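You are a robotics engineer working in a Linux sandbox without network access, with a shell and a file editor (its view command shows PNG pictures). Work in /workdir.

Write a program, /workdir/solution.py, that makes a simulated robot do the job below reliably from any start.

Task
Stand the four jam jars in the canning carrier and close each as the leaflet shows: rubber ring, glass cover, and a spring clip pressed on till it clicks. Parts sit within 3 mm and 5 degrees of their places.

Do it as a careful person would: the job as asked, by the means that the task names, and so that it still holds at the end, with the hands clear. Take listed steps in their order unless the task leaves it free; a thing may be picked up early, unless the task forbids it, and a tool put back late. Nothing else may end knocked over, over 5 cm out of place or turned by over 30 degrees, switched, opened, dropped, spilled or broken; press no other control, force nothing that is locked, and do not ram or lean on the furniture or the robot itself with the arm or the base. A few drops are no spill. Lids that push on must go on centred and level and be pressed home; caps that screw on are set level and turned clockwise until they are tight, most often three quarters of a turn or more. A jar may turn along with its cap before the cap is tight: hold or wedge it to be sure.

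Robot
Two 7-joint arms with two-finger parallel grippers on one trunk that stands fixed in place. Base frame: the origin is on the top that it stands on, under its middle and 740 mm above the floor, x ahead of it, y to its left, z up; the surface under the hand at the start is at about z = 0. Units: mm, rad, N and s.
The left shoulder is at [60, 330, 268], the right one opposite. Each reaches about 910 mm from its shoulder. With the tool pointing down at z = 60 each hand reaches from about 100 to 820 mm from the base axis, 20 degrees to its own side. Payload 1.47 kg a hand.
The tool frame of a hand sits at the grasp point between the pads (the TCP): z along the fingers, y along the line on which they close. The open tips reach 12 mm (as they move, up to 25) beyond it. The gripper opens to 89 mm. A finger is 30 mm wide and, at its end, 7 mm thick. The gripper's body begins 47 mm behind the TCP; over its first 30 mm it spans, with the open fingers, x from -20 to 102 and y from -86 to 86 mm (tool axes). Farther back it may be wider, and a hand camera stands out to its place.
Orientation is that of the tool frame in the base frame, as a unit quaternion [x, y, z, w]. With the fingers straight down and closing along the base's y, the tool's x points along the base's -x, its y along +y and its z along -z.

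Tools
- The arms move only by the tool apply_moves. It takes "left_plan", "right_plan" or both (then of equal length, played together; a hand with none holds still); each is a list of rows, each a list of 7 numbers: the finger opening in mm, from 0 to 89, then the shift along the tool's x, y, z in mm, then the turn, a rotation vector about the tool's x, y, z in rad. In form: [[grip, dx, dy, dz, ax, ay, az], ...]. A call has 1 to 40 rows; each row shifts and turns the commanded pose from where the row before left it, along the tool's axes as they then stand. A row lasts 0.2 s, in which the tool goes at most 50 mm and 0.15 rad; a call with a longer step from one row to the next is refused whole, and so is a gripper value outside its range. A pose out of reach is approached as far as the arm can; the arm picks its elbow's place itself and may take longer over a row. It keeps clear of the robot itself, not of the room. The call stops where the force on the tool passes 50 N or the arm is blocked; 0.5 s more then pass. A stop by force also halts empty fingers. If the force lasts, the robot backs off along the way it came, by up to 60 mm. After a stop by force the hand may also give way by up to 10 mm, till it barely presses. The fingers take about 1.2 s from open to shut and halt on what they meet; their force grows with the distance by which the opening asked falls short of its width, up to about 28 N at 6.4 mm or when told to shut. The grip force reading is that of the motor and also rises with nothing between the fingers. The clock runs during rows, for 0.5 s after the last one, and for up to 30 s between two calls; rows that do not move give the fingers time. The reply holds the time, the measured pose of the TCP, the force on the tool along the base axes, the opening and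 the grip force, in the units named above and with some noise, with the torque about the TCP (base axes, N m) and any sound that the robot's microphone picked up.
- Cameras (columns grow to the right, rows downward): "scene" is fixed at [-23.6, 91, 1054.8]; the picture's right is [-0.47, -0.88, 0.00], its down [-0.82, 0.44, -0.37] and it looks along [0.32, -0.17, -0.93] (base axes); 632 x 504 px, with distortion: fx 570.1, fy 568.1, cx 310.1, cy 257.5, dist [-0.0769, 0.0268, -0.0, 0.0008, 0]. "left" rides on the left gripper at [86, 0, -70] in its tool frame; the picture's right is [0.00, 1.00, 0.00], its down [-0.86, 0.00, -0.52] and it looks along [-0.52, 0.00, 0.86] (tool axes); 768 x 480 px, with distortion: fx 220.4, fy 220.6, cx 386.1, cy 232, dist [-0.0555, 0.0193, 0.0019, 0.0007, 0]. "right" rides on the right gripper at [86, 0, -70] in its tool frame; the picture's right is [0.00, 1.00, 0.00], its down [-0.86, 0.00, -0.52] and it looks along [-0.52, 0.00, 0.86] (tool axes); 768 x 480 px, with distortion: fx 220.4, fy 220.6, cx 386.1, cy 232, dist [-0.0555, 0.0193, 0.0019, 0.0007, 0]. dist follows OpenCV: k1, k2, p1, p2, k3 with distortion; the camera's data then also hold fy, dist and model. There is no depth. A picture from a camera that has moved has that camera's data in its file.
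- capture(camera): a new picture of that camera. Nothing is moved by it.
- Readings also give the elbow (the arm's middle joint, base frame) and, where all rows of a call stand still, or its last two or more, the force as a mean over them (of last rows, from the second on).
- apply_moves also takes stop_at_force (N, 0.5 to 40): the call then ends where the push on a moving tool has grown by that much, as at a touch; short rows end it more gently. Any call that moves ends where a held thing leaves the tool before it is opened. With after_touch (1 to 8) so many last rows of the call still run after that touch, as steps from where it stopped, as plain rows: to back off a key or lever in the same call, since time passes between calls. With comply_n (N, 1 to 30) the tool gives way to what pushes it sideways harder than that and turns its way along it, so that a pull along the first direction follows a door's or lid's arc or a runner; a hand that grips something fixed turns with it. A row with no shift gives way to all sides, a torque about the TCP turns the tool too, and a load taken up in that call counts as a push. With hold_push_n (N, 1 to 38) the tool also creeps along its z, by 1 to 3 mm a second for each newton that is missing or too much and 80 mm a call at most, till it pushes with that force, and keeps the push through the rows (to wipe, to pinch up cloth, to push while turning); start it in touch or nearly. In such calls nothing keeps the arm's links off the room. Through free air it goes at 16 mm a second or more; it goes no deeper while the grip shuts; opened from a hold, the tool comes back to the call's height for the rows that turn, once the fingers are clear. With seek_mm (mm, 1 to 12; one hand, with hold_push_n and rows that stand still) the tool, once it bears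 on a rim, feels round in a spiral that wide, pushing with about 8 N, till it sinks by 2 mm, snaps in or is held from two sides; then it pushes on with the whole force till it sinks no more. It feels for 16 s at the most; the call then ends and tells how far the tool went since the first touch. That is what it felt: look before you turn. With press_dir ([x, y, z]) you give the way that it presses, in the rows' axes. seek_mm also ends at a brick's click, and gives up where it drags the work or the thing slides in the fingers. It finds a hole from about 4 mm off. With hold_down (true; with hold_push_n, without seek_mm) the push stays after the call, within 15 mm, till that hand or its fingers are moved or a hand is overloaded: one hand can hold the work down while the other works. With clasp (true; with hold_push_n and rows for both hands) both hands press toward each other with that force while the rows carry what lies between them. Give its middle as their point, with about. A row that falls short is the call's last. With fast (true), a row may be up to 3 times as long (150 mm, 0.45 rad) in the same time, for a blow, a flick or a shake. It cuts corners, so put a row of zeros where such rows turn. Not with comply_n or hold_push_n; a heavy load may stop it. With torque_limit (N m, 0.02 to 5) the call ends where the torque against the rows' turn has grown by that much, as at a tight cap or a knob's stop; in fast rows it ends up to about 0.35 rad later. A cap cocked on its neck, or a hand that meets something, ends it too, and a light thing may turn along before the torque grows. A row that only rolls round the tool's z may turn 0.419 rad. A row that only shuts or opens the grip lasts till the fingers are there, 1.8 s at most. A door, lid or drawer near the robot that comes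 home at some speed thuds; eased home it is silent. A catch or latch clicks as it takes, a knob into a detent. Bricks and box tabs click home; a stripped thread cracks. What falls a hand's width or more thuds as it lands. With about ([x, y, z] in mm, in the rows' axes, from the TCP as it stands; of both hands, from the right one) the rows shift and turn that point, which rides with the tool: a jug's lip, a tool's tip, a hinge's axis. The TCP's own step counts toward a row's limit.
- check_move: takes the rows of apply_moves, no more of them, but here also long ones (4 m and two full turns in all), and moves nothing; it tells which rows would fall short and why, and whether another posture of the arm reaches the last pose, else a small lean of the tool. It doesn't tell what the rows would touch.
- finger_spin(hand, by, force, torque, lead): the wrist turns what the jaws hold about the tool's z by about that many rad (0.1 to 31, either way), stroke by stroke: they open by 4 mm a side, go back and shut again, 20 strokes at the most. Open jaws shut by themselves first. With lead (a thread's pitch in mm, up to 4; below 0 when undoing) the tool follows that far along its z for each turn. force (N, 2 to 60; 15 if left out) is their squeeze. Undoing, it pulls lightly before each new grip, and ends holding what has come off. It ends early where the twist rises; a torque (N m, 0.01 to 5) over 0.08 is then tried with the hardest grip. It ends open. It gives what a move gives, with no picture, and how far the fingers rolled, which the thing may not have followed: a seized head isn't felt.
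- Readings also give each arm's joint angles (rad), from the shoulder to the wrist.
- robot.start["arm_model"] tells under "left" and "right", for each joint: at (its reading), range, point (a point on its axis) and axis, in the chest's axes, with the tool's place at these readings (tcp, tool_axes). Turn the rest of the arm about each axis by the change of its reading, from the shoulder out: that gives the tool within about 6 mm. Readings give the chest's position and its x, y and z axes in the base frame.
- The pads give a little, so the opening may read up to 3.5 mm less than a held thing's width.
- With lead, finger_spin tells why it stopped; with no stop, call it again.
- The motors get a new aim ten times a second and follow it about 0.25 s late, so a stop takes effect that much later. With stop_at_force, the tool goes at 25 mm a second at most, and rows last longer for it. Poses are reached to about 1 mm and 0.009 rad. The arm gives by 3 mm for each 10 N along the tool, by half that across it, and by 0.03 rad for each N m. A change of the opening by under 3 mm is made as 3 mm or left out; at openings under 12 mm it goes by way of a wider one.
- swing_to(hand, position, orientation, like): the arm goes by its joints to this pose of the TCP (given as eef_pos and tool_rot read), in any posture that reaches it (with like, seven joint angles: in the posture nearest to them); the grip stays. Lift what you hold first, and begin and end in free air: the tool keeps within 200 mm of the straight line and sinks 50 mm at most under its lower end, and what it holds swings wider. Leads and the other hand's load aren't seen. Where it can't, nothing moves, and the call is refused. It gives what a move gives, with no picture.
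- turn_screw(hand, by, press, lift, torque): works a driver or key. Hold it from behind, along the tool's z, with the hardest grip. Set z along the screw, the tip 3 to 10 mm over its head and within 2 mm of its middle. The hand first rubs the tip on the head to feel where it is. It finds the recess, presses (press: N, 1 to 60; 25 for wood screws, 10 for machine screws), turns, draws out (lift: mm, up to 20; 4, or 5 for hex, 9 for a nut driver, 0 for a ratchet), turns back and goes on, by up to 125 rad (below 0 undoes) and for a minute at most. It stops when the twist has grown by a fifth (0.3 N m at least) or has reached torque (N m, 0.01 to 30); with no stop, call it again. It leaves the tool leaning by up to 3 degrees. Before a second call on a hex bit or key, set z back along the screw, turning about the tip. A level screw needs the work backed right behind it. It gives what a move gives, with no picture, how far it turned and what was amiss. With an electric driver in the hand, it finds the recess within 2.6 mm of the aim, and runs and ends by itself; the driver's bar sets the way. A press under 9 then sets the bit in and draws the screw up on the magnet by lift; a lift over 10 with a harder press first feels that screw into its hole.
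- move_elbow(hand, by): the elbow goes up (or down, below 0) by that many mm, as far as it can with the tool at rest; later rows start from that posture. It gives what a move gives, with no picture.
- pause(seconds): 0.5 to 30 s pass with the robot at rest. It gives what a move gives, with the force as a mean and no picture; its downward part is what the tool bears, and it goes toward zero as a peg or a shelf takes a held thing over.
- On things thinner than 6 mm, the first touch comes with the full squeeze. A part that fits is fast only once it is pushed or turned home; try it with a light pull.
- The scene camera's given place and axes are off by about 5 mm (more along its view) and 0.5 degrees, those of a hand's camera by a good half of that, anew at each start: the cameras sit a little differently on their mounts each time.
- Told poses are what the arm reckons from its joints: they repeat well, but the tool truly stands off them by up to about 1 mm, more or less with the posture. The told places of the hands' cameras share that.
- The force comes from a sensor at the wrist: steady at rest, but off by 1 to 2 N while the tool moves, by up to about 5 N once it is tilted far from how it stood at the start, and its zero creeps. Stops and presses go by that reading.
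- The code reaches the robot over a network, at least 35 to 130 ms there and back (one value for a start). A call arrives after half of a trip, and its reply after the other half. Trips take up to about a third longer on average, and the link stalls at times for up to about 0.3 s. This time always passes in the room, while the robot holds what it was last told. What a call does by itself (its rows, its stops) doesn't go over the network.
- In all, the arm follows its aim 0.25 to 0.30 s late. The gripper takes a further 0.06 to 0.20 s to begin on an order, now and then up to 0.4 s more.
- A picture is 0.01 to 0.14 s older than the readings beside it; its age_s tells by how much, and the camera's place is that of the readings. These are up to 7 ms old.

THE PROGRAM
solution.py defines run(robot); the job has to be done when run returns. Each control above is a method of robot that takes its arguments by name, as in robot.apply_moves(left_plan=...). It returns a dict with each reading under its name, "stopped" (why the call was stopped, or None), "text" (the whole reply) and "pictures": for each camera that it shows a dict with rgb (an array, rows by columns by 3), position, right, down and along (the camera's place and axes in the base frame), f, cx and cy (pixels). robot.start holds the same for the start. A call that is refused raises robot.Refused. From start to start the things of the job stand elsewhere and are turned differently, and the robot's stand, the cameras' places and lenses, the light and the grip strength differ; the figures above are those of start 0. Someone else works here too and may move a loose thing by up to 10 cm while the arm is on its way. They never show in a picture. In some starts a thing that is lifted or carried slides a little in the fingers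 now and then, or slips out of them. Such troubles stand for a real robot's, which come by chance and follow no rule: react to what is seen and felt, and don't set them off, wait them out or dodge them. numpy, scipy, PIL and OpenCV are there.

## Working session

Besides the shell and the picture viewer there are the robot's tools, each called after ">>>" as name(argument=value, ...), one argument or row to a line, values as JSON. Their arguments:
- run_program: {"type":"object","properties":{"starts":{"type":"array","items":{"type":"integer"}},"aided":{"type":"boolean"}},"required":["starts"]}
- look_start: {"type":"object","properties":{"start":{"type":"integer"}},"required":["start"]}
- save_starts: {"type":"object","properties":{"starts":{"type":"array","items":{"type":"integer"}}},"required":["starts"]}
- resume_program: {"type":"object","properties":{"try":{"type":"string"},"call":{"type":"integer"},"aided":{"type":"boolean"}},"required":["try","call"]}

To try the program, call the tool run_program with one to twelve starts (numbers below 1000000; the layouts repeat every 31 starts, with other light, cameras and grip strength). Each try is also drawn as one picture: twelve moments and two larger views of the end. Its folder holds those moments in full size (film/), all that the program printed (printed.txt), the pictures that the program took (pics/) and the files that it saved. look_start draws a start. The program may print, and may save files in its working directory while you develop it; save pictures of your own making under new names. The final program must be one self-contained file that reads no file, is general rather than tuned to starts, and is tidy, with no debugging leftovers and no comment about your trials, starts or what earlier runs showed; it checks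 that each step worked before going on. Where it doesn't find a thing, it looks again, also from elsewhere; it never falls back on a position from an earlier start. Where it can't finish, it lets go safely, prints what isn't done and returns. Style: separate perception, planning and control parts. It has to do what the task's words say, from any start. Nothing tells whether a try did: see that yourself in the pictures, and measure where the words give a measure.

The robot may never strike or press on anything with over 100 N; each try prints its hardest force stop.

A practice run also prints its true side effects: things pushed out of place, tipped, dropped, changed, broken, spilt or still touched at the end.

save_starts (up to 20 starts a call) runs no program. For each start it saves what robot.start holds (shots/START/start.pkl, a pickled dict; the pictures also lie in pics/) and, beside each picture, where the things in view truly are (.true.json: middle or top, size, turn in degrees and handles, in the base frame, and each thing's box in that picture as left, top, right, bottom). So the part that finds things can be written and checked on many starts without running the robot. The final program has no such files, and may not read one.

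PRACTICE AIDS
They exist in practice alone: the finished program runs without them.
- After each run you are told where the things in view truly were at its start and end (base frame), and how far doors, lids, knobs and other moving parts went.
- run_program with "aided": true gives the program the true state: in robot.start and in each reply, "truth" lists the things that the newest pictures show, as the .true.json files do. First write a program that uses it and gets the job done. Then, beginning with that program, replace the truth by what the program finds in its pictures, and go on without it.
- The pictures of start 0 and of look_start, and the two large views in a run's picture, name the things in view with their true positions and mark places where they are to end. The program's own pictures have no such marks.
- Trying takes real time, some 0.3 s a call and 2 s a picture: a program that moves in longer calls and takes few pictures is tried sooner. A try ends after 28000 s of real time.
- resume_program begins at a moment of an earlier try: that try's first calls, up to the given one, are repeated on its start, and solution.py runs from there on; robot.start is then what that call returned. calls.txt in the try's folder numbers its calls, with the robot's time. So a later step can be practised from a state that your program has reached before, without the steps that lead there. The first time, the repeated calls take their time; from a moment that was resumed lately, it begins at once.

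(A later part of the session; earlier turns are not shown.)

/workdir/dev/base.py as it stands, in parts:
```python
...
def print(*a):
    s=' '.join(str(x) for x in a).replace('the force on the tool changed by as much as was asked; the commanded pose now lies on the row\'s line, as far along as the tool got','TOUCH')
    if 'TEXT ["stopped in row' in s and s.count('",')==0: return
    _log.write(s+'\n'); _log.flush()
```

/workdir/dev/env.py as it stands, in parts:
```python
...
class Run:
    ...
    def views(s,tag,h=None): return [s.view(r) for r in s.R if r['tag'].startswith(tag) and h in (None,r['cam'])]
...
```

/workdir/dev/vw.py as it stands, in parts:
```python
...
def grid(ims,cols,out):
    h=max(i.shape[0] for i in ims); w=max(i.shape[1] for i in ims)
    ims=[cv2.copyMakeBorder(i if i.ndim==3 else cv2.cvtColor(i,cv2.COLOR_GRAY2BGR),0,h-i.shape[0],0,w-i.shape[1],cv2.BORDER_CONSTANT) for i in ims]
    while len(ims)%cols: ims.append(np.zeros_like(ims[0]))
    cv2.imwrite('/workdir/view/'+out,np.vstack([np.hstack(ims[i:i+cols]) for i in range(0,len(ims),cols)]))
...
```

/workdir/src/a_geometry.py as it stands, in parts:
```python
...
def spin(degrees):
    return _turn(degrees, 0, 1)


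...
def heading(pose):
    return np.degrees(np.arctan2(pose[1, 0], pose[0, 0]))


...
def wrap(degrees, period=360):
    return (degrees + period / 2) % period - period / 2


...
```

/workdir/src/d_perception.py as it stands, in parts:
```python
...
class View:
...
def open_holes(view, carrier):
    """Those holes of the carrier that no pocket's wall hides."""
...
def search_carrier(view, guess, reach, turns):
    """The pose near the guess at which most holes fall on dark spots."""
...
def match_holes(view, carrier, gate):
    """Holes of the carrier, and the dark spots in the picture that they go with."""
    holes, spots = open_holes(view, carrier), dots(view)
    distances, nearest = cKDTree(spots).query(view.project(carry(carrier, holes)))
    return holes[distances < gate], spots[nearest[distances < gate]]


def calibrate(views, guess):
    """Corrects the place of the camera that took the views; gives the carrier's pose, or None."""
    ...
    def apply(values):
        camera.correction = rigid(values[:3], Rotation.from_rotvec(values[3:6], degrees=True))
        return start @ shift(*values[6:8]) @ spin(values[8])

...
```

```bash
cd /workdir && cat src/d_perception.py src/e_planning.py
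```

```text
# ======================================================================================
# Perception
# ======================================================================================

def told_pose(picture):
    axes = np.transpose([picture["right"], picture["down"], picture["along"]])
    return rigid(picture["position"], Rotation.from_matrix(axes))


def blur(image, sigma):
    return cv2.GaussianBlur(image, (0, 0), sigma)


def lookup(image, pixels):
    """An image's values at pixels given as an array of (column, row)."""
    flat = np.asarray(pixels, np.float32).reshape(-1, 2)
    padded = np.resize(flat, (len(flat) // 1024 + 1, 1024, 2))
    values = cv2.remap(image, padded, None, cv2.INTER_LINEAR, borderMode=cv2.BORDER_REPLICATE)
    return values.reshape(-1, *image.shape[2:])[:len(flat)].reshape(np.shape(pixels)[:-1] + image.shape[2:])


class HandCamera:
    """A hand's camera: its lens, where it is told to sit, and the correction found for that."""
    COARSE = 4

    def __init__(self, picture, tool):
        self.mount = inv(tool) @ told_pose(picture)
        self.correction = np.eye(4)
        self.focus = np.array([picture["f"], picture.get("fy", picture["f"])])
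        self.middle = np.array([picture["cx"], picture["cy"]])
        self.distortion = np.array(picture.get("dist", np.zeros(5)), float)
        self.size = np.array(picture["rgb"].shape[1::-1])
        pixels = np.stack(np.meshgrid(*(np.arange(0.0, side, self.COARSE) for side in self.size)), -1)
        self.coarse_rays = self.rays(pixels.reshape(-1, 2)).reshape(*pixels.shape[:2], 3).astype(np.float32)

    def rays(self, pixels):
        flat = cv2.undistortPoints(((pixels - self.middle) / self.focus)[:, None], np.eye(3), self.distortion)[:, 0]
        rays = np.c_[flat, np.ones(len(flat))]
        return rays / np.linalg.norm(rays, axis=1, keepdims=True)

    def pixels(self, points):
        """Where points given in the camera's frame appear."""
        x, y = np.moveaxis(np.clip(points[..., :2] / np.maximum(points[..., 2:], 1), -3, 3), -1, 0)
        k1, k2, p1, p2, k3 = self.distortion
        r2 = x * x + y * y
        scale = 1 + r2 * (k1 + r2 * (k2 + r2 * k3))
        bent = np.stack([x * scale + 2 * p1 * x * y + p2 * (r2 + 2 * x * x),
                         y * scale + 2 * p2 * x * y + p1 * (r2 + 2 * y * y)], -1)
        return bent * self.focus + self.middle


class View:
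    """A picture, with the balls of the robot that stand in its way."""

    def __init__(self, picture, camera, in_the_way):
        self.camera, self.told = camera, told_pose(picture)
        self.log = np.log(picture["rgb"].astype(np.float32) + 6)
        self.brightness = self.log.mean(2)
        centres = carry(inv(self.pose), in_the_way[:, :3]).astype(np.float32)
        along = camera.coarse_rays @ centres.T
        miss = (centres ** 2).sum(1) - along ** 2
        hit = (along > 0) & (miss < (in_the_way[:, 3] + 4) ** 2) & (np.linalg.norm(centres, axis=1) > 45)
        self.free_depth = np.where(hit, along, 1e4).min(2).astype(np.float32)

    @property
    def pose(self):
        return self.told @ self.camera.correction

    def project(self, points):
        pose = self.pose
        return self.camera.pixels((points - pose[:3, 3]) @ pose[:3, :3])

    def sees(self, points):
        pixels = self.project(points)
        inside = ((pixels > 3) & (pixels < self.camera.size - 4)).all(-1)
        return inside & (np.linalg.norm(points - self.pose[:3, 3], axis=-1)
                         < lookup(self.free_depth, pixels / self.camera.COARSE))


# ---- the carrier, whose pattern of holes also serves to calibrate the hands' cameras

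HOLES = np.vstack([circle(94.5 * (0.16 * ring - 0.04 - 0.02 * (ring == 6)), 5.8, 6 * ring) for ring in range(1, 7)])


def dot_image(view):
    return blur(view.brightness, 3) - blur(view.brightness, 1.3)


def dots(view):
    """The middles of small dark spots."""
    image = dot_image(view)
    rows, columns = np.nonzero(((image == cv2.dilate(image, np.ones((5, 5)))) & (image > 0.04))[1:-1, 1:-1])
    rows, columns = rows + 1, columns + 1
    peak = image[rows, columns]

    def offset(before, after):
        return 0.5 * (before - after) / (before + after - 2 * peak - 1e-9)

    return np.c_[columns + offset(image[rows, columns - 1], image[rows, columns + 1]),
                 rows + offset(image[rows - 1, columns], image[rows + 1, columns])]


def open_holes(view, carrier):
    """Those holes of the carrier that no pocket's wall hides."""
    holes, eye = carry(carrier, HOLES), carry(inv(carrier), view.pose[None, :3, 3])[0]
    rises = np.linspace(0, POCKET_RIM - 5, 8)[:, None, None] / (eye[2] - HOLES[:, 2:])
    sight = (HOLES + rises * (eye - HOLES))[..., None, :2]
    from_wall = np.abs(np.linalg.norm(sight - POCKETS, axis=-1) - 30)
    return HOLES[(from_wall > 5).all((0, 2)) & view.sees(holes)]


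def search_carrier(view, guess, reach, turns):
    """The pose near the guess at which most holes fall on dark spots."""
    side = np.arange(-100.0 - reach, 101 + reach)
    points = np.stack(np.broadcast_arrays(side[None], side[:, None], HOLES[0, 2]), -1) + guess[:3, 3]
    spots = np.zeros(view.brightness.shape, np.float32)
    spots[tuple(np.round(dots(view)).astype(int).T[::-1])] = 1
    evidence = np.minimum(lookup(blur(spots, 1.5), view.project(points)), 0.05)
    best, count = (-1, None), 2 * reach + 1
    for turn in heading(guess) + np.asarray(turns):
        corners = np.round(carry(spin(turn), HOLES)[:, :2]).astype(int) + 100
        votes = sum(evidence[y:y + count, x:x + count] for x, y in corners)
        y, x = np.unravel_index(votes.argmax(), votes.shape)
        if votes[y, x] > best[0]:
            best = votes[y, x], shift(x - reach, y - reach) @ shift(*guess[:3, 3]) @ spin(turn)
    return best[1]


def match_holes(view, carrier, gate):
    """Holes of the carrier, and the dark spots in the picture that they go with."""
    holes, spots = open_holes(view, carrier), dots(view)
    distances, nearest = cKDTree(spots).query(view.project(carry(carrier, holes)))
    return holes[distances < gate], spots[nearest[distances < gate]]


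def calibrate(views, guess):
    """Corrects the place of the camera that took the views; gives the carrier's pose, or None."""
    camera = views[0].camera
    found = [search_carrier(view, guess, 22, range(0, 180)) for view in views]
    matches = [match_holes(view, pose, 2.2) for view, pose in zip(views, found)]
    start = found[int(np.argmax([len(holes) for holes, _ in matches]))]
    usable = [len(holes) > 25 and abs(wrap(heading(pose) - heading(start), 180)) < 4
              for (holes, _), pose in zip(matches, found)]
    if sum(usable) < 2:
        return None
    matches = [(carry(spin(180 * round((heading(pose) - heading(start)) / 180)), holes), spots[:len(holes)])
               if good else (np.zeros((0, 3)), np.zeros((0, 2)))
               for (holes, spots), pose, good in zip(matches, found, usable)]

    def apply(values):
        camera.correction = rigid(values[:3], Rotation.from_rotvec(values[3:6], degrees=True))
        return start @ shift(*values[6:8]) @ spin(values[8])

    def errors(values):
        carrier = apply(values)
        misses = [(view.project(carry(carrier, holes)) - spots).ravel() for view, (holes, spots) in zip(views, matches)]
        return np.concatenate(misses + [values[:6] * [0.1, 0.1, 0.1, 1, 1, 1]])

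    values = np.zeros(9)
    for gate in (1.5, 1.0):
        values = least_squares(errors, values, loss="soft_l1", f_scale=0.4).x
        matches = [match_holes(view, apply(values), gate) for view in views]
    return apply(least_squares(errors, values, loss="soft_l1", f_scale=0.4).x)

# ======================================================================================
# Planning
# ======================================================================================

TRANSIT_MARGIN = 15


class World:
    """What is known to stand on the bench, and how far a ball is from it."""

    def __init__(self):
        self.room = None
        self.carrier = None
        self.rack = []
        self.loose = []
        self.stacks = [[] for _ in POCKETS]

    def things(self):
        return [self.carrier] * (self.carrier is not None) + self.rack + self.loose + sum(self.stacks, [])

    def posts(self, without=()):
        posts = [np.zeros((0, 4))]
        for thing in self.things():
            if thing not in without:
                own = np.array(thing.kind.posts, float)
                placed = carry(thing.pose, own[:, [0, 1, 3]])
                posts.append(np.c_[placed[:, :2], own[:, 2], placed[:, 2]])
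        return np.vstack(posts)

    def gaps(self, balls, without=()):
        """For each set of balls, its least distance from the things and the room."""
        gaps = np.full(balls.shape[:2], np.inf) if self.room is None else self.room.gaps(balls) - 10
        low = balls[..., 2] - balls[..., 3] < 150
        posts, near = self.posts(without), balls[low]
        if len(posts) and len(near):
            beside = np.hypot(near[:, :1] - posts[:, 0], near[:, 1:2] - posts[:, 1]) - posts[:, 2]
            above = near[:, 2:3] - posts[:, 3]
            distance = np.where((beside > 0) & (above > 0), np.hypot(beside, above), np.maximum(beside, above))
            gaps[low] = np.minimum(gaps[low], distance.min(1) - near[:, 3])
        return gaps.min(1)


def ball_gaps(balls, others):
    """For each set of balls, its least distance from the other balls."""
    a, b = balls.astype(np.float32), np.swapaxes(others, -1, -2).astype(np.float32)
    squares = ((a[..., :3] ** 2).sum(-1, keepdims=True) + (b[..., :3, :] ** 2).sum(-2, keepdims=True)
               - 2 * a[..., :3] @ b[..., :3, :])
    return (np.sqrt(np.maximum(squares, 0)) - a[..., 3:] - b[..., 3:, :]).min((1, 2))


def placed_balls(poses, balls):
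    balls = np.asarray(balls, float)
    centres = carry(poses, balls[:, :3])
    return np.concatenate([centres, np.broadcast_to(balls[:, 3:], centres.shape[:-1] + (1,))], -1)


def loaded_hand(opening, kind=None, hold=None):
    """The balls of a hand together with those of the part that it holds."""
    if kind is None:
        return hand_balls(opening)
    return np.vstack([hand_balls(opening), placed_balls(inv(hold), kind.bulk)])


@dataclass
class Visit:
    """The hand stops over a thing or a place and goes straight down to it."""
    target: Thing
    pose: np.ndarray  # the part's pose, turned as the hand needs it
    hover: np.ndarray
    posture: np.ndarray
    cost: float


@dataclass
class Move:
    hand: str
    grip: Grip
    pick: Visit
    place: Visit
    cost: float


def cheapest(options):
    return min((option for option in options if option is not None), key=lambda option: option.cost, default=None)


class Planner:
    """Chooses hands, grips and ways. One arm works at a time while the other is parked."""

    def __init__(self, start, world):
        self.world = world
        self.chains = {hand: Chain(start, hand) for hand in HANDS}
        self.barred = []
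        self.working = None
        self.parking, self.resting = {}, {}
        for hand, chain in self.chains.items():
            pose = shift(chain.shoulder[0] + 290, chain.shoulder[1], 520) @ DOWNWARD
            self.parking[hand] = pose, chain.solve(pose[None])[0][0]
            self.rest(hand, np.array(start[f"{hand}_joint angles"]))

    def rest(self, hand, posture):
        """Notes how an arm stands while the other one works."""
        chain = self.chains[hand]
        tool, points, axes = chain.forward(posture[None])
        self.resting[hand] = np.vstack([chain.link_balls(points, axes)[0], chain.column_balls(),
                                        placed_balls(tool[0], hand_balls(80))])

    def robot_balls(self, hand, posture, tool, opening):
        """The balls of the whole robot while this hand works."""
        chain = self.chains[hand]
        return np.vstack([chain.link_balls(*chain.forward(posture[None])[1:])[0], chain.column_balls(),
                          placed_balls(tool, hand_balls(opening)), self.resting[other(hand)], POLE])

    def gaps(self, hand, postures, balls, without=(), on_bench=False):
        """For each posture, the least distance of arm and hand from anything else."""
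        chain = self.chains[hand]
        tool, points, axes = chain.forward(postures)
        own, links = placed_balls(tool, balls), chain.link_balls(points, axes)
        body = np.concatenate([own, links], 1)
        over_bench = own[..., 2] - own[..., 3] + np.where(on_bench & (balls[:, 3] < 10), TRANSIT_MARGIN, 0)
        return np.min([self.world.gaps(body, without), over_bench.min(1),
                       ball_gaps(body, np.vstack([POLE, self.resting[other(hand)]])) - 5,
                       ball_gaps(own, chain.column_balls()), ball_gaps(own, links[:, :4])], 0)

    def bar(self, hand, pose):
        """Rules out a pose that the arm has turned down."""
        self.barred.append((hand, pose))

    def effort(self, hand, poses, postures, gaps):
        effort = (np.abs(postures) @ [0, 0, 1.5, 0, 0.5, 0, 0.3] + 4 * np.maximum(0, 1 - postures[:, 3])
                  + 3 * np.maximum(0, np.abs(postures[:, 6]) - 2.6) + np.maximum(0, 25 - gaps) / 8)
        for barred_hand, pose in self.barred:
            same = (np.abs(poses - pose)[:, :3] < [0.1, 0.1, 0.1, 15]).all((1, 2))
            effort[same & (barred_hand == hand)] = np.inf
        return effort

    def viewpoint(self, hand, poses, opening):
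        """The easiest of the poses that the hand can go to, and its posture, or None."""
        postures, good = self.chains[hand].solve(poses)
        gaps = self.gaps(hand, postures, hand_balls(opening))
        effort = np.where(good & (gaps > TRANSIT_MARGIN), self.effort(hand, poses, postures, gaps), np.inf)
        best = effort.argmin()
        return (poses[best], postures[best]) if np.isfinite(effort[best]) else None

    def visits(self, hand, targets, grip, hold):
        """For each target, the best way for this hand to get there with this grip, or None."""
        visits = [None] * len(targets)
        for index, target in enumerate(targets):
            kind, chain = target.kind, self.chains[hand]
            poses = np.array([target.pose @ spin(turn) for turn in kind.turns])
            contacts = poses @ hold
            hovers = shift(z=kind.hover) @ contacts
            wrists = contacts[:, :3, 3] - WRIST_BEHIND * contacts[:, :3, 2]
            if np.linalg.norm(wrists - chain.shoulder, axis=1).min() > 730:
                continue
            low, good = chain.solve(contacts)
            if not good.any():
                continue
            poses, hovers, low = poses[good], hovers[good], low[good]
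            high, good = chain.solve(hovers, low)
            without = [target] + [part for stack in self.world.stacks for part in stack
                                  if apart(part.pose, target.pose) < 20]
            fingers = np.vstack([hand_balls(grip.opening), hand_balls(grip.width)])
            low_gaps = np.minimum(self.gaps(hand, low, fingers, without, on_bench=True),
                                  self.gaps(hand, (low + high) / 2, fingers, without, on_bench=True))
            high_gaps = self.gaps(hand, high, loaded_hand(grip.opening, kind, hold), without)
            good &= (low_gaps > -1) & (high_gaps > 3) & (np.abs(high - low).max(1) < 1.2)
            effort = np.where(good, self.effort(hand, hovers, high, low_gaps) + np.maximum(0, 4 - low_gaps), np.inf)
            best = effort.argmin()
            if np.isfinite(effort[best]):
                visits[index] = Visit(target, poses[best], hovers[best], high[best], effort[best] + target.cost)
        return visits

    def moves(self, things, places, raising=False):
        """For each thing, the best move that takes it to one of the places, or None."""
        best = [None] * len(things)
        if not things or not places:
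            return best
        for grip in RAISING_GRIPS if raising else GRIPS[things[0].kind]:
            hold = inv(CLIP_LAID) @ grip.hold if raising else grip.hold
            for hand in HANDS:
                wanted = [index for index, move in enumerate(best) if move is None or move.cost > grip.cost + 2]
                picks = self.visits(hand, [things[index] for index in wanted], grip, grip.hold)
                if not any(picks):
                    continue
                place = cheapest(self.visits(hand, places, grip, hold))
                for index, pick in zip(wanted, picks):
                    if pick and place:
                        cost = grip.cost + pick.cost + place.cost + (hand != self.working)
                        best[index] = cheapest([best[index], Move(hand, grip, pick, place, cost)])
        return best

    def free_spots(self, count=12):
        """Bare places on the bench, spread over the part that the arms reach best."""
        spots = np.array([(x, y) for x in range(160, 680, 15) for y in range(-660, 661, 15)], float)
        balls = np.c_[spots, np.zeros((len(spots), 2))][:, None]
        room = np.minimum(self.world.gaps(balls), self.world.room.bare_around(spots) + 10)
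        reach = [np.abs(np.hypot(*(spots - chain.shoulder[:2]).T) - 450) for chain in self.chains.values()]
        merit = np.where(room > 55, np.minimum(room, 100) - 0.25 * np.min(reach, 0) - 0.05 * np.max(reach, 0), -np.inf)
        chosen = []
        while len(chosen) < count and np.isfinite(merit.max()):
            chosen.append(spots[merit.argmax()])
            merit[np.hypot(*(spots - chosen[-1]).T) < 90] = -np.inf
        return chosen

    def stopovers(self, kind, places, raising=False):
        """Places on the bench from which a part could be taken on to one of the given places."""
        turns = (0,) if kind.turns == ANY_TURN else range(0, 360 // len(kind.turns), 30)
        stops = [Thing(kind, shift(*spot) @ spin(turn)) for spot in self.free_spots() for turn in turns]
        onward = self.moves(stops, places, raising)
        return [replace(stop, cost=move.cost) for stop, move in zip(stops, onward) if move]

    def next_move(self, things, places):
        """The next move that brings one of the things to one of the places, or nearer to it."""
        kind = places[0].kind
        ready = [thing for thing in things if thing.kind is kind]
        lying = [thing for thing in things if thing.kind is not kind]
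        move = cheapest(self.moves(ready, places))
        if move:
            return move
        stops = self.stopovers(kind, places)
        move = cheapest(self.moves(ready, stops)) or cheapest(self.moves(lying, stops, raising=True))
        if move or not lying:
            return move
        return cheapest(self.moves(lying, self.stopovers(LYING_CLIP, stops, raising=True)))

    def route(self, hand, start, goal, balls, upright=None):
        """Postures from the start to the goal between which the arm can swing freely, or None.

        upright is a direction in the tool's frame that has to stay near the vertical.
        """
        chain = self.chains[hand]
        nodes = np.array([start, goal])
        ends = chain.forward(nodes)[0]
        end_gaps = self.gaps(hand, nodes, balls)
        for posture, pose in zip((start, goal), ends):
            outward = pose[:2, 3] - chain.shoulder[:2]
            inward = outward * (380 / np.linalg.norm(outward) - 1)
            vias = np.array([shift(*(share * inward), rise) @ pose for share in (0, 0.5, 1)
                             for rise in (0, 35, 80, 150, 250) if share or rise])
            postures, good = chain.solve(vias, np.tile(posture, (len(vias), 1)))
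            nodes = np.vstack([nodes, postures[good & (self.gaps(hand, postures, balls) > TRANSIT_MARGIN)]])

        def is_free(a, b):
            postures = np.linspace(a, b, int(np.max(np.abs(b - a) / [.04, .04, .05, .05, .06, .06, .15])) + 3)
            tool = chain.forward(postures)[0]
            from_ends = np.linalg.norm(tool[:, None, :3, 3] - ends[:, :3, 3], axis=2)
            needed = np.minimum(TRANSIT_MARGIN, (end_gaps - 1 + 0.15 * from_ends).min(1))
            level = upright is None or (tool[:, 2, :3] @ upright > 0.93).all()
            return level and (self.gaps(hand, postures, balls) >= needed).all()

        queue, done = [(0.0, [0])], set()
        while queue:
            length, path = heapq.heappop(queue)
            if path[-1] in done or (len(path) > 1 and not is_free(nodes[path[-2]], nodes[path[-1]])):
                continue
            if path[-1] == 1:
                return nodes[path]
            done.add(path[-1])
            for node in set(range(len(nodes))) - done:
                hop = 0.3 + np.linalg.norm((nodes[node] - nodes[path[-1]]) * [1, 1, 1, 1, 0.5, 0.5, 0.3])
                heapq.heappush(queue, (length + hop, path + [node]))
        return None
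```

```bash
cd /workdir && cat src/f_control.py dev/hooks.py dev/collect.py dev/env.py dev/t_cal.py dev/vw.py
```

```text
# ======================================================================================
# Control
# ======================================================================================

class Trouble(Exception):
    """A step did not go as planned; it may be tried again after a fresh look."""


class Arm:
    """The motions and readings of one arm."""

    def __init__(self, robot, hand, planner):
        self.robot, self.hand, self.planner = robot, hand, planner
        self.reading = robot.start
        self.opening = min(self.width, 88.0)
        self.kind = self.hold = None  # what the hand holds, and how
        self.camera = HandCamera(robot.start["pictures"][hand], self.pose)

    def _read(self, name):
        return np.array(self.reading[f"{self.hand}_{name}"], float)

    @property
    def pose(self):
        return rigid(self._read("eef_pos"), Rotation.from_quat(self._read("tool_rot")))

    @property
    def posture(self):
        return self._read("joint angles")

    @property
    def width(self):
        return float(self._read("grip_width"))

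    @property
    def force(self):
        return self._read("contact_force")

    def _play(self, rows, **options):
        """Plays the rows and tells whether they were stopped."""
        for first in range(0, len(rows), 40):
            self.reading = self.robot.apply_moves(**{f"{self.hand}_plan": rows[first:first + 40]}, **options)
            if self.reading["stopped"]:
                return True
        return False

    def glide(self, goal, step=25.0, touch=None):
        """Goes straight to the goal, or until the push grows by touch; tells whether it was stopped."""
        way = inv(self.pose) @ goal
        turn = Rotation.from_matrix(way[:3, :3]).as_rotvec()
        count = int(max(np.linalg.norm(way[:3, 3]) / step, np.linalg.norm(turn) / 0.1)) + 1
        rows = [[self.opening, *Rotation.from_rotvec(-turn * row / count).apply(way[:3, 3] / count).tolist(),
                 *(turn / count).tolist()] for row in range(count)]
        return self._play(rows, **({"stop_at_force": touch} if touch else {}))

    def reach(self, goal, tolerance=0.5):
        """Goes to a goal in free air and takes out what is left of the error."""
        for _ in range(3):
            if self.glide(goal):
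                raise Trouble("the hand met something on its way")
            miss = np.linalg.norm(self.pose[:3, 3] - goal[:3, 3])
            if miss < tolerance:
                return
        if miss > 3:
            self.planner.bar(self.hand, goal)
            raise Trouble("the arm fell short of its goal")

    def fingers(self, opening):
        self.opening = float(opening)
        self._play([[self.opening, 0, 0, 0, 0, 0, 0]] * 2)

    def travel(self, pose, posture):
        """Swings to a pose along a free way."""
        chain = self.planner.chains[self.hand]
        upright = self.hold[2, :3] if self.kind is JAR else None
        balls = loaded_hand(self.width, self.kind, self.hold)
        route = self.planner.route(self.hand, self.posture, posture, balls, upright)
        if route is None:
            self.planner.bar(self.hand, pose)
            raise Trouble("there is no free way for the arm")
        stations = np.vstack([np.linspace(a, b, int(np.abs(b - a)[:4].max() / 1.1) + 2)[1:]
                              for a, b in zip(route, route[1:])])
        for tool, station in zip([*chain.forward(stations)[0][:-1], pose], stations):
            try:
                self.reading = self.robot.swing_to(
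                    hand=self.hand, position=tool[:3, 3].tolist(), like=station.tolist(),
                    orientation=Rotation.from_matrix(tool[:3, :3]).as_quat().tolist())
            except self.robot.Refused as refusal:
                self.planner.bar(self.hand, pose)
                raise Trouble(f"the arm refused a swing ({refusal})") from refusal
            if self.reading["stopped"]:
                self.planner.bar(self.hand, pose)
                raise Trouble("the arm was stopped in a swing")

    def look(self):
        picture = self.robot.capture(camera=self.hand)["pictures"][self.hand]
        return View(picture, self.camera, self.planner.robot_balls(self.hand, self.posture, self.pose, self.width))


# ---- development hooks ----
import os, pickle, time, sys, json, builtins, traceback
_log=open('log.txt','w'); _t0=time.time(); _REC=[]; TRUTH={}
def log(*a):
    _log.write(' '.join(str(np.round(x,2).tolist()) if isinstance(x,(np.ndarray,float,np.floating)) else str(x) for x in a)+'\n'); _log.flush()
class Spy:
    "records the calls and keeps the truth"
    def __init__(s,r): s.r=r; s.start=r.start; s.Refused=r.Refused; s.n=0; s.state=r.start; s.tag=''; s.truth=r.start.get('truth')
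    def __getattr__(s,name):
        f=getattr(s.r,name)
        def g(**k):
            s.n+=1
            try: L=f(**k)
            except s.Refused as e: log(s.n,name,'REFUSED',e,k); raise
            if name=='capture':
                s.truth=L.get('truth'); _REC.append(dict(n=s.n,cam=k['camera'],tag=s.tag,truth=s.truth,state={a:b for a,b in s.state.items() if a not in('pictures','arm_model','truth','text')}))
                pickle.dump(_REC,open('rec.pkl','wb')); log(s.n,'capture',k['camera'],s.tag)
            elif 't' in L:
                s.state=L; h=k.get('hand') or ('left' if 'left_plan' in k else 'right')
                x=''
                if name=='swing_to': x=f"dq {np.abs(np.array(L[h+'_joint angles'])-k['like']).max():.2f} q {L[h+'_joint angles']}"
                log(s.n,name[:5],h[0],L[h+'_eef_pos'],'F',L[h+'_contact_force'],'w',L[h+'_grip_width'],L[h+'_gripper_force'],'t',L['t'],round(time.time()-_t0),x,('STOP '+L['stopped'][:120]) if L['stopped'] else '',L.get('heard',''))
            return L
        return g
def from_truth(t):
    x,y,z=t['centre']; n=t['name']; a=t['yaw']; z0=t['foot_top_z'][0]
    if 'carrier' in n: return Thing(CARRIER,shift(x,y)@spin(a))
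    if 'jar' in n: return Thing(JAR,shift(x,y,z0))
    if 'cover' in n: return Thing(COVER,shift(x,y,z0))
    if 'sealing' in n: return Thing(RING,shift(x,y,z0)@spin(a+90)@shift(4))
    if 'clip' in n: return Thing(LYING_CLIP,shift(x,y,0)@spin(a+90)@shift(18.5))
class HullRoom:
    def __init__(s,things,m=200):
        pts=np.array([t.pose[:2,3] for t in things]+[(60,330),(60,-330),(-200,330),(-200,-330)],np.float32)
        from scipy.spatial import ConvexHull
        s.m=m; s.eq=ConvexHull(pts).equations; s.rings=np.array([t.pose[:2,3] for t in things if t.kind is RING])
    def gaps(s,b): return s.m-(b[...,:2]@s.eq[:,:2].T+s.eq[:,2]).max(-1)-b[...,3]
    def bare_around(s,p): return np.minimum(40-(p@s.eq[:,:2].T+s.eq[:,2]).max(-1), np.abs(p[:,None]-s.rings).max(-1).min(1)-42)
def start_number(): return int(os.getcwd().split('start')[-1])
def shots_truth(i):
    out={}
    for c in ('scene','left','right'):
        for t in json.load(open(f'/workdir/shots/{i%31}/pics/000_{c}.true.json'))['things']: out[(t['name'],tuple(t['centre']))]=t
    return list(out.values())
SURVEY=[(380,90,175),(380,290,-150),(380,290,-90),(340,300,-35),(410,190,15),(360,60,30)]
class Prior:
    def __init__(s,p):
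        b=np.vstack(list(p.resting.values())); s.hi=max(492,(b[:,1]+b[:,3]).max()+40); s.lo=min(-492,(b[:,1]-b[:,3]).min()-40)
    def gaps(s,b): return np.minimum(s.hi-b[...,1],b[...,1]-s.lo)-b[...,3]
def run(robot):
    robot=Spy(robot); w=World(); p=Planner(robot.start,w); arms={h:Arm(robot,h,p) for h in HANDS}
    def use(h):
        o=HANDS[1-HANDS.index(h)]
        if p.working!=h: arms[o].travel(*p.parking[o]); p.rest(o,p.parking[o][1])
        p.working=h; return arms[h]
    def shot(a,tag): robot.tag=tag; a._play([[a.opening,0,0,0,0,0,0]]); a.look()
    seen={}; w.room=Prior(p)
    def note():
        for t in robot.truth or []: seen[(t['name'],tuple(t['centre']))]=t
    for h,sg in zip(HANDS,(1,-1)):
        a=use(h)
        for x,y,yaw in SURVEY:
            v=p.viewpoint(h,(shift(x,sg*y,330)@spin(sg*yaw)@DOWNWARD)[None],88) or p.viewpoint(h,(shift(x+50,sg*y,330)@spin(sg*yaw)@DOWNWARD)[None],88)
            if v is None: log('no viewpoint',x,y,yaw); continue
            a.travel(*v); shot(a,'survey'); note()
    T=[from_truth(t) for t in seen.values()]; T=[t for t in T if t]
    w.carrier=[t for t in T if t.kind is CARRIER][0]; w.loose=[t for t in T if t.kind is not CARRIER]; w.room=HullRoom(T,150 if start_number()%31==16 else 190)
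    rng=np.random.default_rng(start_number())
    def calib(h):
        a=use(h); c=w.carrier.pose[:2,3]; d=c-p.chains[h].shoulder[:2]; az=np.degrees(np.arctan2(d[1],d[0])); r=np.linalg.norm(d)
        for yaw in (100,0,-100):
            for back in (0,50,100,150):
                e=d/r*(np.clip(r,330,640)-r-back*np.sign(r-400))
                v=p.viewpoint(h,(shift(*(c+e),160)@spin(az+yaw)@shift(-45)@DOWNWARD)[None],88)
                if v: a.travel(*v); shot(a,'calib'); break
            else: log('no calib view',h,yaw)
    def close(h):
        a=use(h); o=HANDS[1-HANDS.index(h)]
        for kind,n in ((LYING_CLIP,4),(RING,1),(COVER,1),(JAR,1)):
            for t in [t for t in w.loose if t.kind is kind and t not in did]:
                if n==0: break
                gs=GRIPS[kind]
                got=[(g,p.visits(h,[t],g,g.hold)[0]) for g in gs]; got=[(g.cost+v.cost,i,v) for i,(g,v) in enumerate(got) if v]
                if not got or (min(got)[0]>5 and h=='right'): continue
                vs=[min(got)[2]]
                if kind is LYING_CLIP:
                    g=RAISING_GRIPS[0]; v=p.visits(h,[t],g,g.hold)[0]
                    if v and rng.random()<0.5: vs.append(v)
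                for v in vs:
                    try: a.travel(v.hover,v.posture); shot(a,'hover '+kind.name+' %d %d'%tuple(t.pose[:2,3]))
                    except Trouble as e: log('TROUBLE',e,h,v.hover[:3].ravel(),v.posture,p.gaps(h,v.posture[None],hand_balls(88)))
                did.append(t); n-=1
    did=[]
    try:
        calib('right'); close('right'); calib('left'); close('left')
    except Trouble as e: log('TROUBLE',e)
import os,glob,time,sys
os.chdir('/tmp'); sys.path[:0]=['/workdir/dev','/workdir']
from vw import grid,zoom
from data import *
exec(''.join(open(f).read() for f in sorted(glob.glob('/workdir/src/[a-z]_*.py'))))
exec(open('/workdir/dev/hooks.py').read())
np.set_printoptions(precision=2,suppress=True,linewidth=170)
class Run:
    def __init__(s,run):
        s.name=run; s.R=recs(run); s.start=start(run); s.w=World(); s.p=Planner(s.start,s.w)
        for h in HANDS: s.p.rest(h,s.p.parking[h][1])
        s.cam={h:HandCamera(pic(f'/workdir/runs/{run}/pics/000_{h}.png'),s.tool(s.start,h)) for h in HANDS}
        f=f'/workdir/runs/{run}/cal.pkl'
        if os.path.exists(f):
            for h,c in pickle.load(open(f,'rb')).items(): s.cam[h].correction=c
    def tool(s,st,h): return rigid(st[h+'_eef_pos'],Rotation.from_quat(st[h+'_tool_rot']))
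    def view(s,r):
        h=r['cam']; st=r['state']; p=pic(r); v=View(p,s.cam[h],s.p.robot_balls(h,np.array(st[h+'_joint angles']),s.tool(st,h),st[h+'_grip_width'])); v.rec=r; v.bgr=p['rgb'][...,::-1].copy(); v.tool=s.tool(st,h); return v
    def views(s,tag,h=None): return [s.view(r) for r in s.R if r['tag'].startswith(tag) and h in (None,r['cam'])]
    def truth(s,tag='survey'):
        d={}
        for r in s.R:
            if r['tag'].startswith(tag):
                for t in r['truth'] or []: d[(t['name'],tuple(t['centre']))]=t
        return [t for t in map(from_truth,d.values()) if t]
def runs(pat): return [os.path.basename(r) for r in sorted(glob.glob('/workdir/runs/'+pat))]
exec(open('/workdir/dev/env.py').read())
for run in runs(sys.argv[1]):
    r=Run(run); K=[t for t in r.truth() if t.kind is CARRIER][0].pose; out={}
    for h in HANDS:
        r.cam[h].correction=np.eye(4); V=r.views('calib',h); t=time.time()
        c=calibrate(V,shift(*(K[:3,3]+[6,-6,0])))
        if c is None: print(run,h,'FAIL'); continue
        C=r.cam[h].correction; out[h]=C; M=[match_holes(v,c,1.0) for v in V]
        print(run,h[0],C[:3,3],Rotation.from_matrix(C[:3,:3]).as_rotvec(degrees=True),'err',(c-K)[:2,3],round(wrap(heading(c)-heading(K),180),1),[len(m[0]) for m in M],np.array([np.std(v.project(carry(c,m[0]))-m[1]) for v,m in zip(V,M)]),round(time.time()-t,1))
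    pickle.dump(out,open(f'/workdir/runs/{run}/cal.pkl','wb'))
import cv2,numpy as np,pickle
def load(run,name):
    L=pickle.load(open(f'/workdir/runs/{run}/{name}.pkl','rb'))
    return list(L['pictures'].values())[0]
def bgr(p): return np.ascontiguousarray(p['rgb'][...,::-1])
def grid(ims,cols,out):
    h=max(i.shape[0] for i in ims); w=max(i.shape[1] for i in ims)
    ims=[cv2.copyMakeBorder(i if i.ndim==3 else cv2.cvtColor(i,cv2.COLOR_GRAY2BGR),0,h-i.shape[0],0,w-i.shape[1],cv2.BORDER_CONSTANT) for i in ims]
    while len(ims)%cols: ims.append(np.zeros_like(ims[0]))
    cv2.imwrite('/workdir/view/'+out,np.vstack([np.hstack(ims[i:i+cols]) for i in range(0,len(ims),cols)]))
def zoom(im,f): return cv2.resize(im,None,fx=f,fy=f,interpolation=cv2.INTER_CUBIC)
from scipy.spatial.transform import Rotation as Rot
class Cam:
    def __init__(s,p,dp=(0,0,0),dr=(0,0,0)):
        s.im=bgr(p); R=np.array([p['right'],p['down'],p['along']],float).T
        R=Rot.from_matrix(R).as_matrix()
        s.R=R@Rot.from_rotvec(dr).as_matrix(); s.o=np.array(p['position'])+R@np.array(dp,float)
        s.f=np.array([p['f'],p.get('fy',p['f'])]); s.c=np.array([p['cx'],p['cy']]); s.d=np.array(p.get('dist',[0]*5),float)
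    def proj(s,P):
        q=(np.asarray(P,float)-s.o)@s.R; z=np.maximum(q[...,2],1e-3); x=q[...,0]/z;y=q[...,1]/z
        r2=x*x+y*y;k1,k2,p1,p2,k3=s.d; k=1+k1*r2+k2*r2**2+k3*r2**3
        return np.stack([x*k+2*p1*x*y+p2*(r2+2*x*x),y*k+p1*(r2+2*y*y)+2*p2*x*y],-1)*s.f+s.c
    def ray(s,uv):
        K=np.array([[s.f[0],0,s.c[0]],[0,s.f[1],s.c[1]],[0,0,1]])
        n=cv2.undistortPointsIter(np.asarray(uv,float).reshape(-1,1,2),K,s.d,None,None,(3,50,1e-9)).reshape(-1,2)
        return np.c_[n,np.ones(len(n))]@s.R.T
    def onz(s,uv,z):
        r=s.ray(uv); return s.o+r*((z-s.o[2])/r[:,2])[:,None]
    def ortho(s,c,z,half,res,yaw=0):
        g=np.arange(-half,half+1e-6,res); X,Y=np.meshgrid(g,-g); a=np.radians(yaw)
        P=np.stack([c[0]+X*np.cos(a)-Y*np.sin(a),c[1]+X*np.sin(a)+Y*np.cos(a),np.full_like(X,z)],-1)
        uv=s.proj(P).astype(np.float32)
        return cv2.remap(s.im,uv[...,0],uv[...,1],cv2.INTER_CUBIC)
def ticks(im,half,res,step=10):
    im=im.copy()
    for v in np.arange(-(half//step)*step,half+1,step):
        k=int(round((v+half)/res)); 
        cv2.line(im,(k,0),(k,8),(0,255,0),1); cv2.line(im,(0,k),(8,k),(0,255,0),1)
        cv2.putText(im,str(int(v)),(k-8,20),0,0.35,(0,255,0)); cv2.putText(im,str(int(-v)),(10,k+4),0,0.35,(0,255,0))
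    return im
```

View /workdir/start0/pics/000_scene.png

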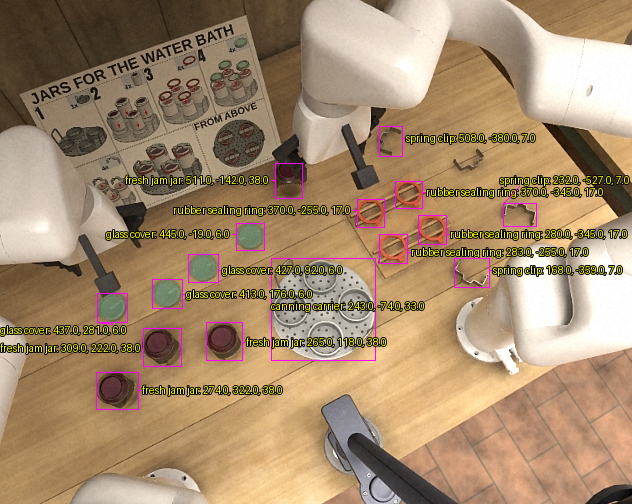

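```bash
cd /workdir && cat dev/data.py; cat > /tmp/a.py <<'E'
exec(open('/workdir/dev/env.py').read())
r=Run('012_start22')
V=r.views('survey')
grid([cv2.resize(v.bgr,None,fx=0.6,fy=0.6,interpolation=cv2.INTER_AREA) for v in V],3,'a.png')
print([ (x['cam'][0],x['tag']) for x in r.R])
E
python3 /tmp/a.py
```

```text
import pickle,json,glob,os,cv2,numpy as np
def recs(run):
    R=pickle.load(open(f'/workdir/runs/{run}/rec.pkl','rb'))
    fs=sorted(f for f in glob.glob(f'/workdir/runs/{run}/pics/*.png') if not os.path.basename(f).startswith('000_'))
    fs.sort(key=lambda f:int(os.path.basename(f).split('_')[0]))
    assert len(fs)>=len(R),(len(fs),len(R))
    for r,f in zip(R,fs): r['file']=f; assert r['cam'] in f
    return R
def pic(f):
    f=f['file'] if isinstance(f,dict) else f
    p=json.load(open(f[:-4]+'.json')); p={k:(np.array(v) if isinstance(v,list) else v) for k,v in p.items()}; p['rgb']=cv2.imread(f)[...,::-1].copy(); return p
def start(run):
    i=int(run.split('start')[-1]); f=f'/workdir/runs/{run}/start.pkl'
    return pickle.load(open(f if os.path.exists(f) else f'/workdir/shots/{i}/start.pkl','rb'))
[('l', 'survey'), ('l', 'survey'), ('l', 'survey'), ('l', 'survey'), ('l', 'survey'), ('l', 'survey'), ('r', 'survey'), ('r', 'survey'), ('r', 'survey'), ('r', 'survey'), ('r', 'survey'), ('r', 'survey'), ('r', 'calib'), ('r', 'calib'), ('r', 'calib'), ('r', 'hover clip 83 -486'), ('r', 'hover clip 202 -746'), ('r', 'hover clip 204 -582'), ('r', 'hover clip 204 -582'), ('r', 'hover ring 284 -455'), ('r', 'hover cover 446 168'), ('r', 'hover jar 355 -181'), ('l', 'calib'), ('l', 'calib'), ('l', 'calib'), ('l', 'hover cover 531 -38'), ('l', 'hover jar 212 108')]
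```

View /workdir/view/a.png

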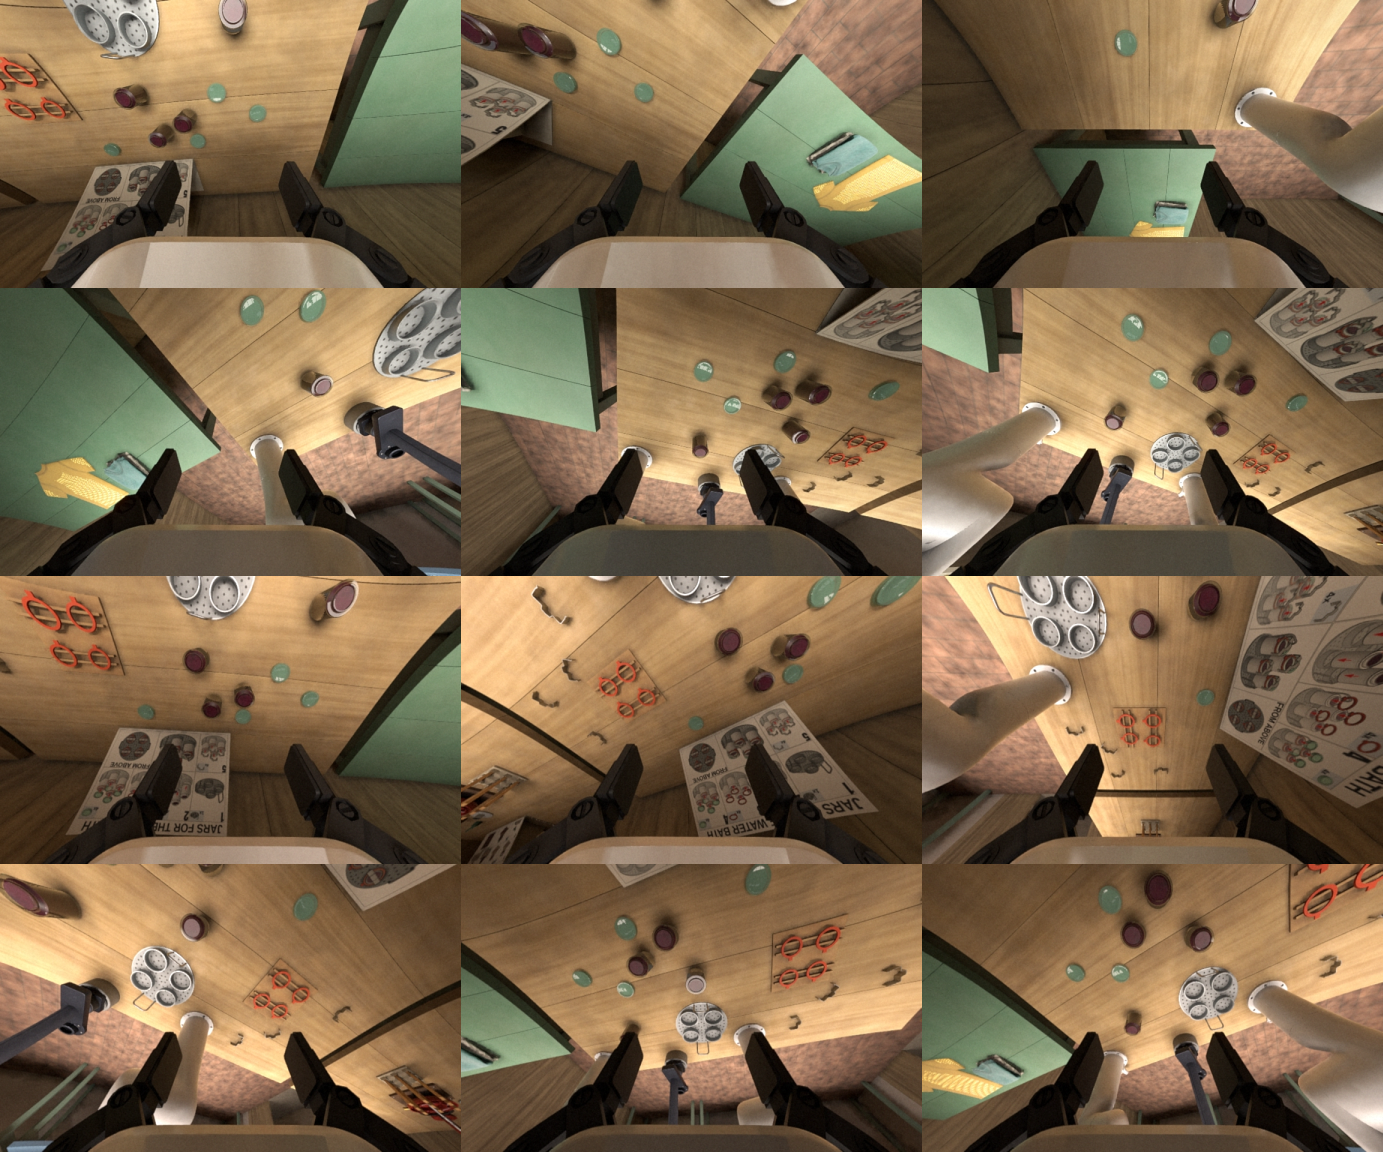

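```bash
cd /workdir && python3 - <<'E'
s=open('src/d_perception.py').read()
a=s.index('def calibrate(views, guess):'); b=s.index('    def apply(values):')
s=s[:a]+'''def calibrate(views, guess):
    """Corrects the place of the camera that took the views; gives the carrier's pose, or None."""
    camera = views[0].camera
    found = [search_carrier(view, guess, 22, range(60)) for view in views]
    counts = [len(match_holes(view, pose, 2.2)[0]) for view, pose in zip(views, found)]
    start = found[int(np.argmax(counts))]
    usable = [(view, pose @ spin(60 * round((heading(start) - heading(pose)) / 60)))
              for view, pose, count in zip(views, found, counts)
              if count > 18 and abs(wrap(heading(pose) - heading(start), 60)) < 4]
    if len(usable) < 2:
        return None

    def agreement(turn):  # the holes repeat every 60 degrees, but the pockets that hide them do not
        return sum(3 * len(match_holes(view, pose @ turn, 2.2)[0]) - 2 * len(open_holes(view, pose @ turn))
                   for view, pose in usable)

    turn = max((spin(degrees) for degrees in (0, 60, 120)), key=agreement)
    if DEBUG: print([agreement(spin(degrees)) for degrees in (0, 60, 120)], counts)
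    start, views = start @ turn, [view for view, _ in usable]
    matches = [match_holes(view, pose @ turn, 2.2) for view, pose in usable]

'''+s[b:]
open('src/d_perception.py','w').write(s)
E
sed -i 's/^np.set_printoptions/DEBUG=False\nnp.set_printoptions/' dev/env.py; rm -f runs/*/cal.pkl; sed -i 's/^for run in runs/DEBUG=len(sys.argv)>2\nfor run in runs/' dev/t_cal.py; rm -rf runs/011_start16; python3 dev/t_cal.py '01[12]_*' d
```

```text
[0, -31, -44] [48, 46, 42]
011_start0 l [-1.77 -2.05  5.83] [ 0.18 -0.04 -0.04] err [0.04 0.61] -0.5 [66, 67, 68] [0.15 0.14 0.13] 0.2
[187, 104, 118] [61, 68, 70]
011_start0 r [ 1.55  0.29 -3.75] [-0.26 -0.14 -0.14] err [-0.57 -0.66] -0.2 [66, 68, 68] [0.09 0.11 0.11] 0.2
[84, 195, 103] [58, 52, 54]
012_start1 l [-1.91 -1.38  3.66] [-0.16  0.08  0.03] err [-0.44 -0.25] 0.2 [66, 68, 68] [0.14 0.09 0.1 ] 0.2
[111, 206, 105] [60, 58, 55]
012_start1 r [-0.58  0.27  0.66] [0.   0.14 0.04] err [ 1.23 -0.28] -0.2 [70, 66, 68] [0.11 0.12 0.12] 0.2
[115, 29, 23] [58, 58, 59]
012_start12 l [ 0.85 -3.01  4.53] [-0.33 -0.04  0.06] err [0.17 0.05] 0.4 [67, 67, 69] [0.17 0.13 0.11] 0.2
[197, 101, 99] [68, 61, 68]
012_start12 r [0.07 1.36 2.31] [ 0.12 -0.    0.01] err [-0.14 -0.63] 0.6 [67, 61, 67] [0.14 0.12 0.14] 0.2
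[191, 94, 91] [67, 58, 66]
012_start16 l [-1.48  0.32  2.52] [-0.18  0.14  0.23] err [ 1.28 -1.46] 0.3 [67, 56, 66] [0.13 0.17 0.13] 0.2
[136, 101, 76] [68, 68]
012_start16 r [-3.38  0.26 -0.38] [ 0.12 -0.28 -0.12] err [ 0.82 -0.44] 0.5 [68, 68] [0.09 0.08] 0.2
[134, 133, 203] [59, 59, 62]
012_start22 l [1.   1.29 1.29] [-0.03  0.29 -0.38] err [0.3  0.29] 0.2 [67, 67, 69] [0.12 0.12 0.1 ] 0.2
[-48, -57, 34] [33, 30, 31]
012_start22 r [-0.43 -2.18  6.29] [-0.06 -0.1  -0.05] err [-0.38  0.43] 0.3 [54, 51, 50] [0.17 0.12 0.18] 0.2
[24, 161, 22] [38, 34, 40]
012_start23 l [2.98 2.38 3.16] [ 0.22 -0.2  -0.13] err [-0.54 -1.32] 0.5 [56, 49, 57] [0.15 0.08 0.14] 0.2
[109, 204, 87] [60, 59, 54]
012_start23 r [-4.05 -1.59  0.54] [0.01 0.16 0.  ] err [ 0.41 -0.24] -0.1 [68, 69, 67] [0.09 0.09 0.1 ] 0.2
[125, 203, 133] [60, 58, 61]
012_start30 l [ 0.44 -0.45 -0.37] [-0.29 -0.09  0.16] err [ 0.49 -0.97] -0.6 [68, 69, 66] [0.11 0.09 0.11] 0.2
[84, 153, 82] [54, 46, 60]
012_start30 r [-0.23  1.12 -4.54] [-0.38  0.03 -0.71] err [ 0.84 -0.2 ] 0.1 [70, 61, 68] [0.13 0.17 0.11] 0.2
[136, 203, 131] [61, 58, 63]
012_start4 l [ 0.58  2.13 -1.44] [-0.26 -0.03  0.1 ] err [1.22 0.4 ] -0.2 [68, 68, 68] [0.11 0.1  0.09] 0.2
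[111, 205, 127] [56, 60, 57]
012_start4 r [1.12 1.89 3.24] [-0.05  0.01 -0.02] err [0.6  0.59] -0.3 [68, 68, 69] [0.09 0.12 0.1 ] 0.2
[112, 105, 204] [55, 59, 60]
012_start6 l [-1.36  0.07  2.91] [0.02 0.24 0.2 ] err [0.3  0.13] -0.5 [67, 67, 68] [0.1  0.13 0.09] 0.2
[63, 41, 162] [49, 37, 45]
012_start6 r [-1.42  0.41  0.91] [-0.39 -0.34 -0.17] err [0.24 0.8 ] -0.1 [56, 53, 56] [0.17 0.09 0.15] 0.3
[121, 205, 129] [59, 57, 61]
012_start8 l [ 1.25 -0.66  1.92] [-0.27  0.04 -0.15] err [-0.09  1.07] -0.5 [69, 68, 68] [0.13 0.15 0.1 ] 0.2
[122, 206, 132] [57, 61, 58]
012_start8 r [ 0.94  1.27 -2.72] [ 0.21 -0.01 -0.02] err [-0.07 -0.36] -0.4 [67, 69, 70] [0.09 0.12 0.13] 0.2
[123, 119, 202] [59, 59, 59]
012_start9 l [-1.04 -0.92 -1.05] [-0.11  0.32  0.11] err [-0.49  0.43] 0.7 [66, 68, 68] [0.13 0.14 0.11] 0.2
[60, 53, 181] [49, 43, 44]
012_start9 r [-0.41 -2.7   0.3 ] [-0.18  0.1  -0.21] err [ 1.1  -0.26] 0.4 [59, 58, 62] [0.17 0.11 0.16] 0.2
```

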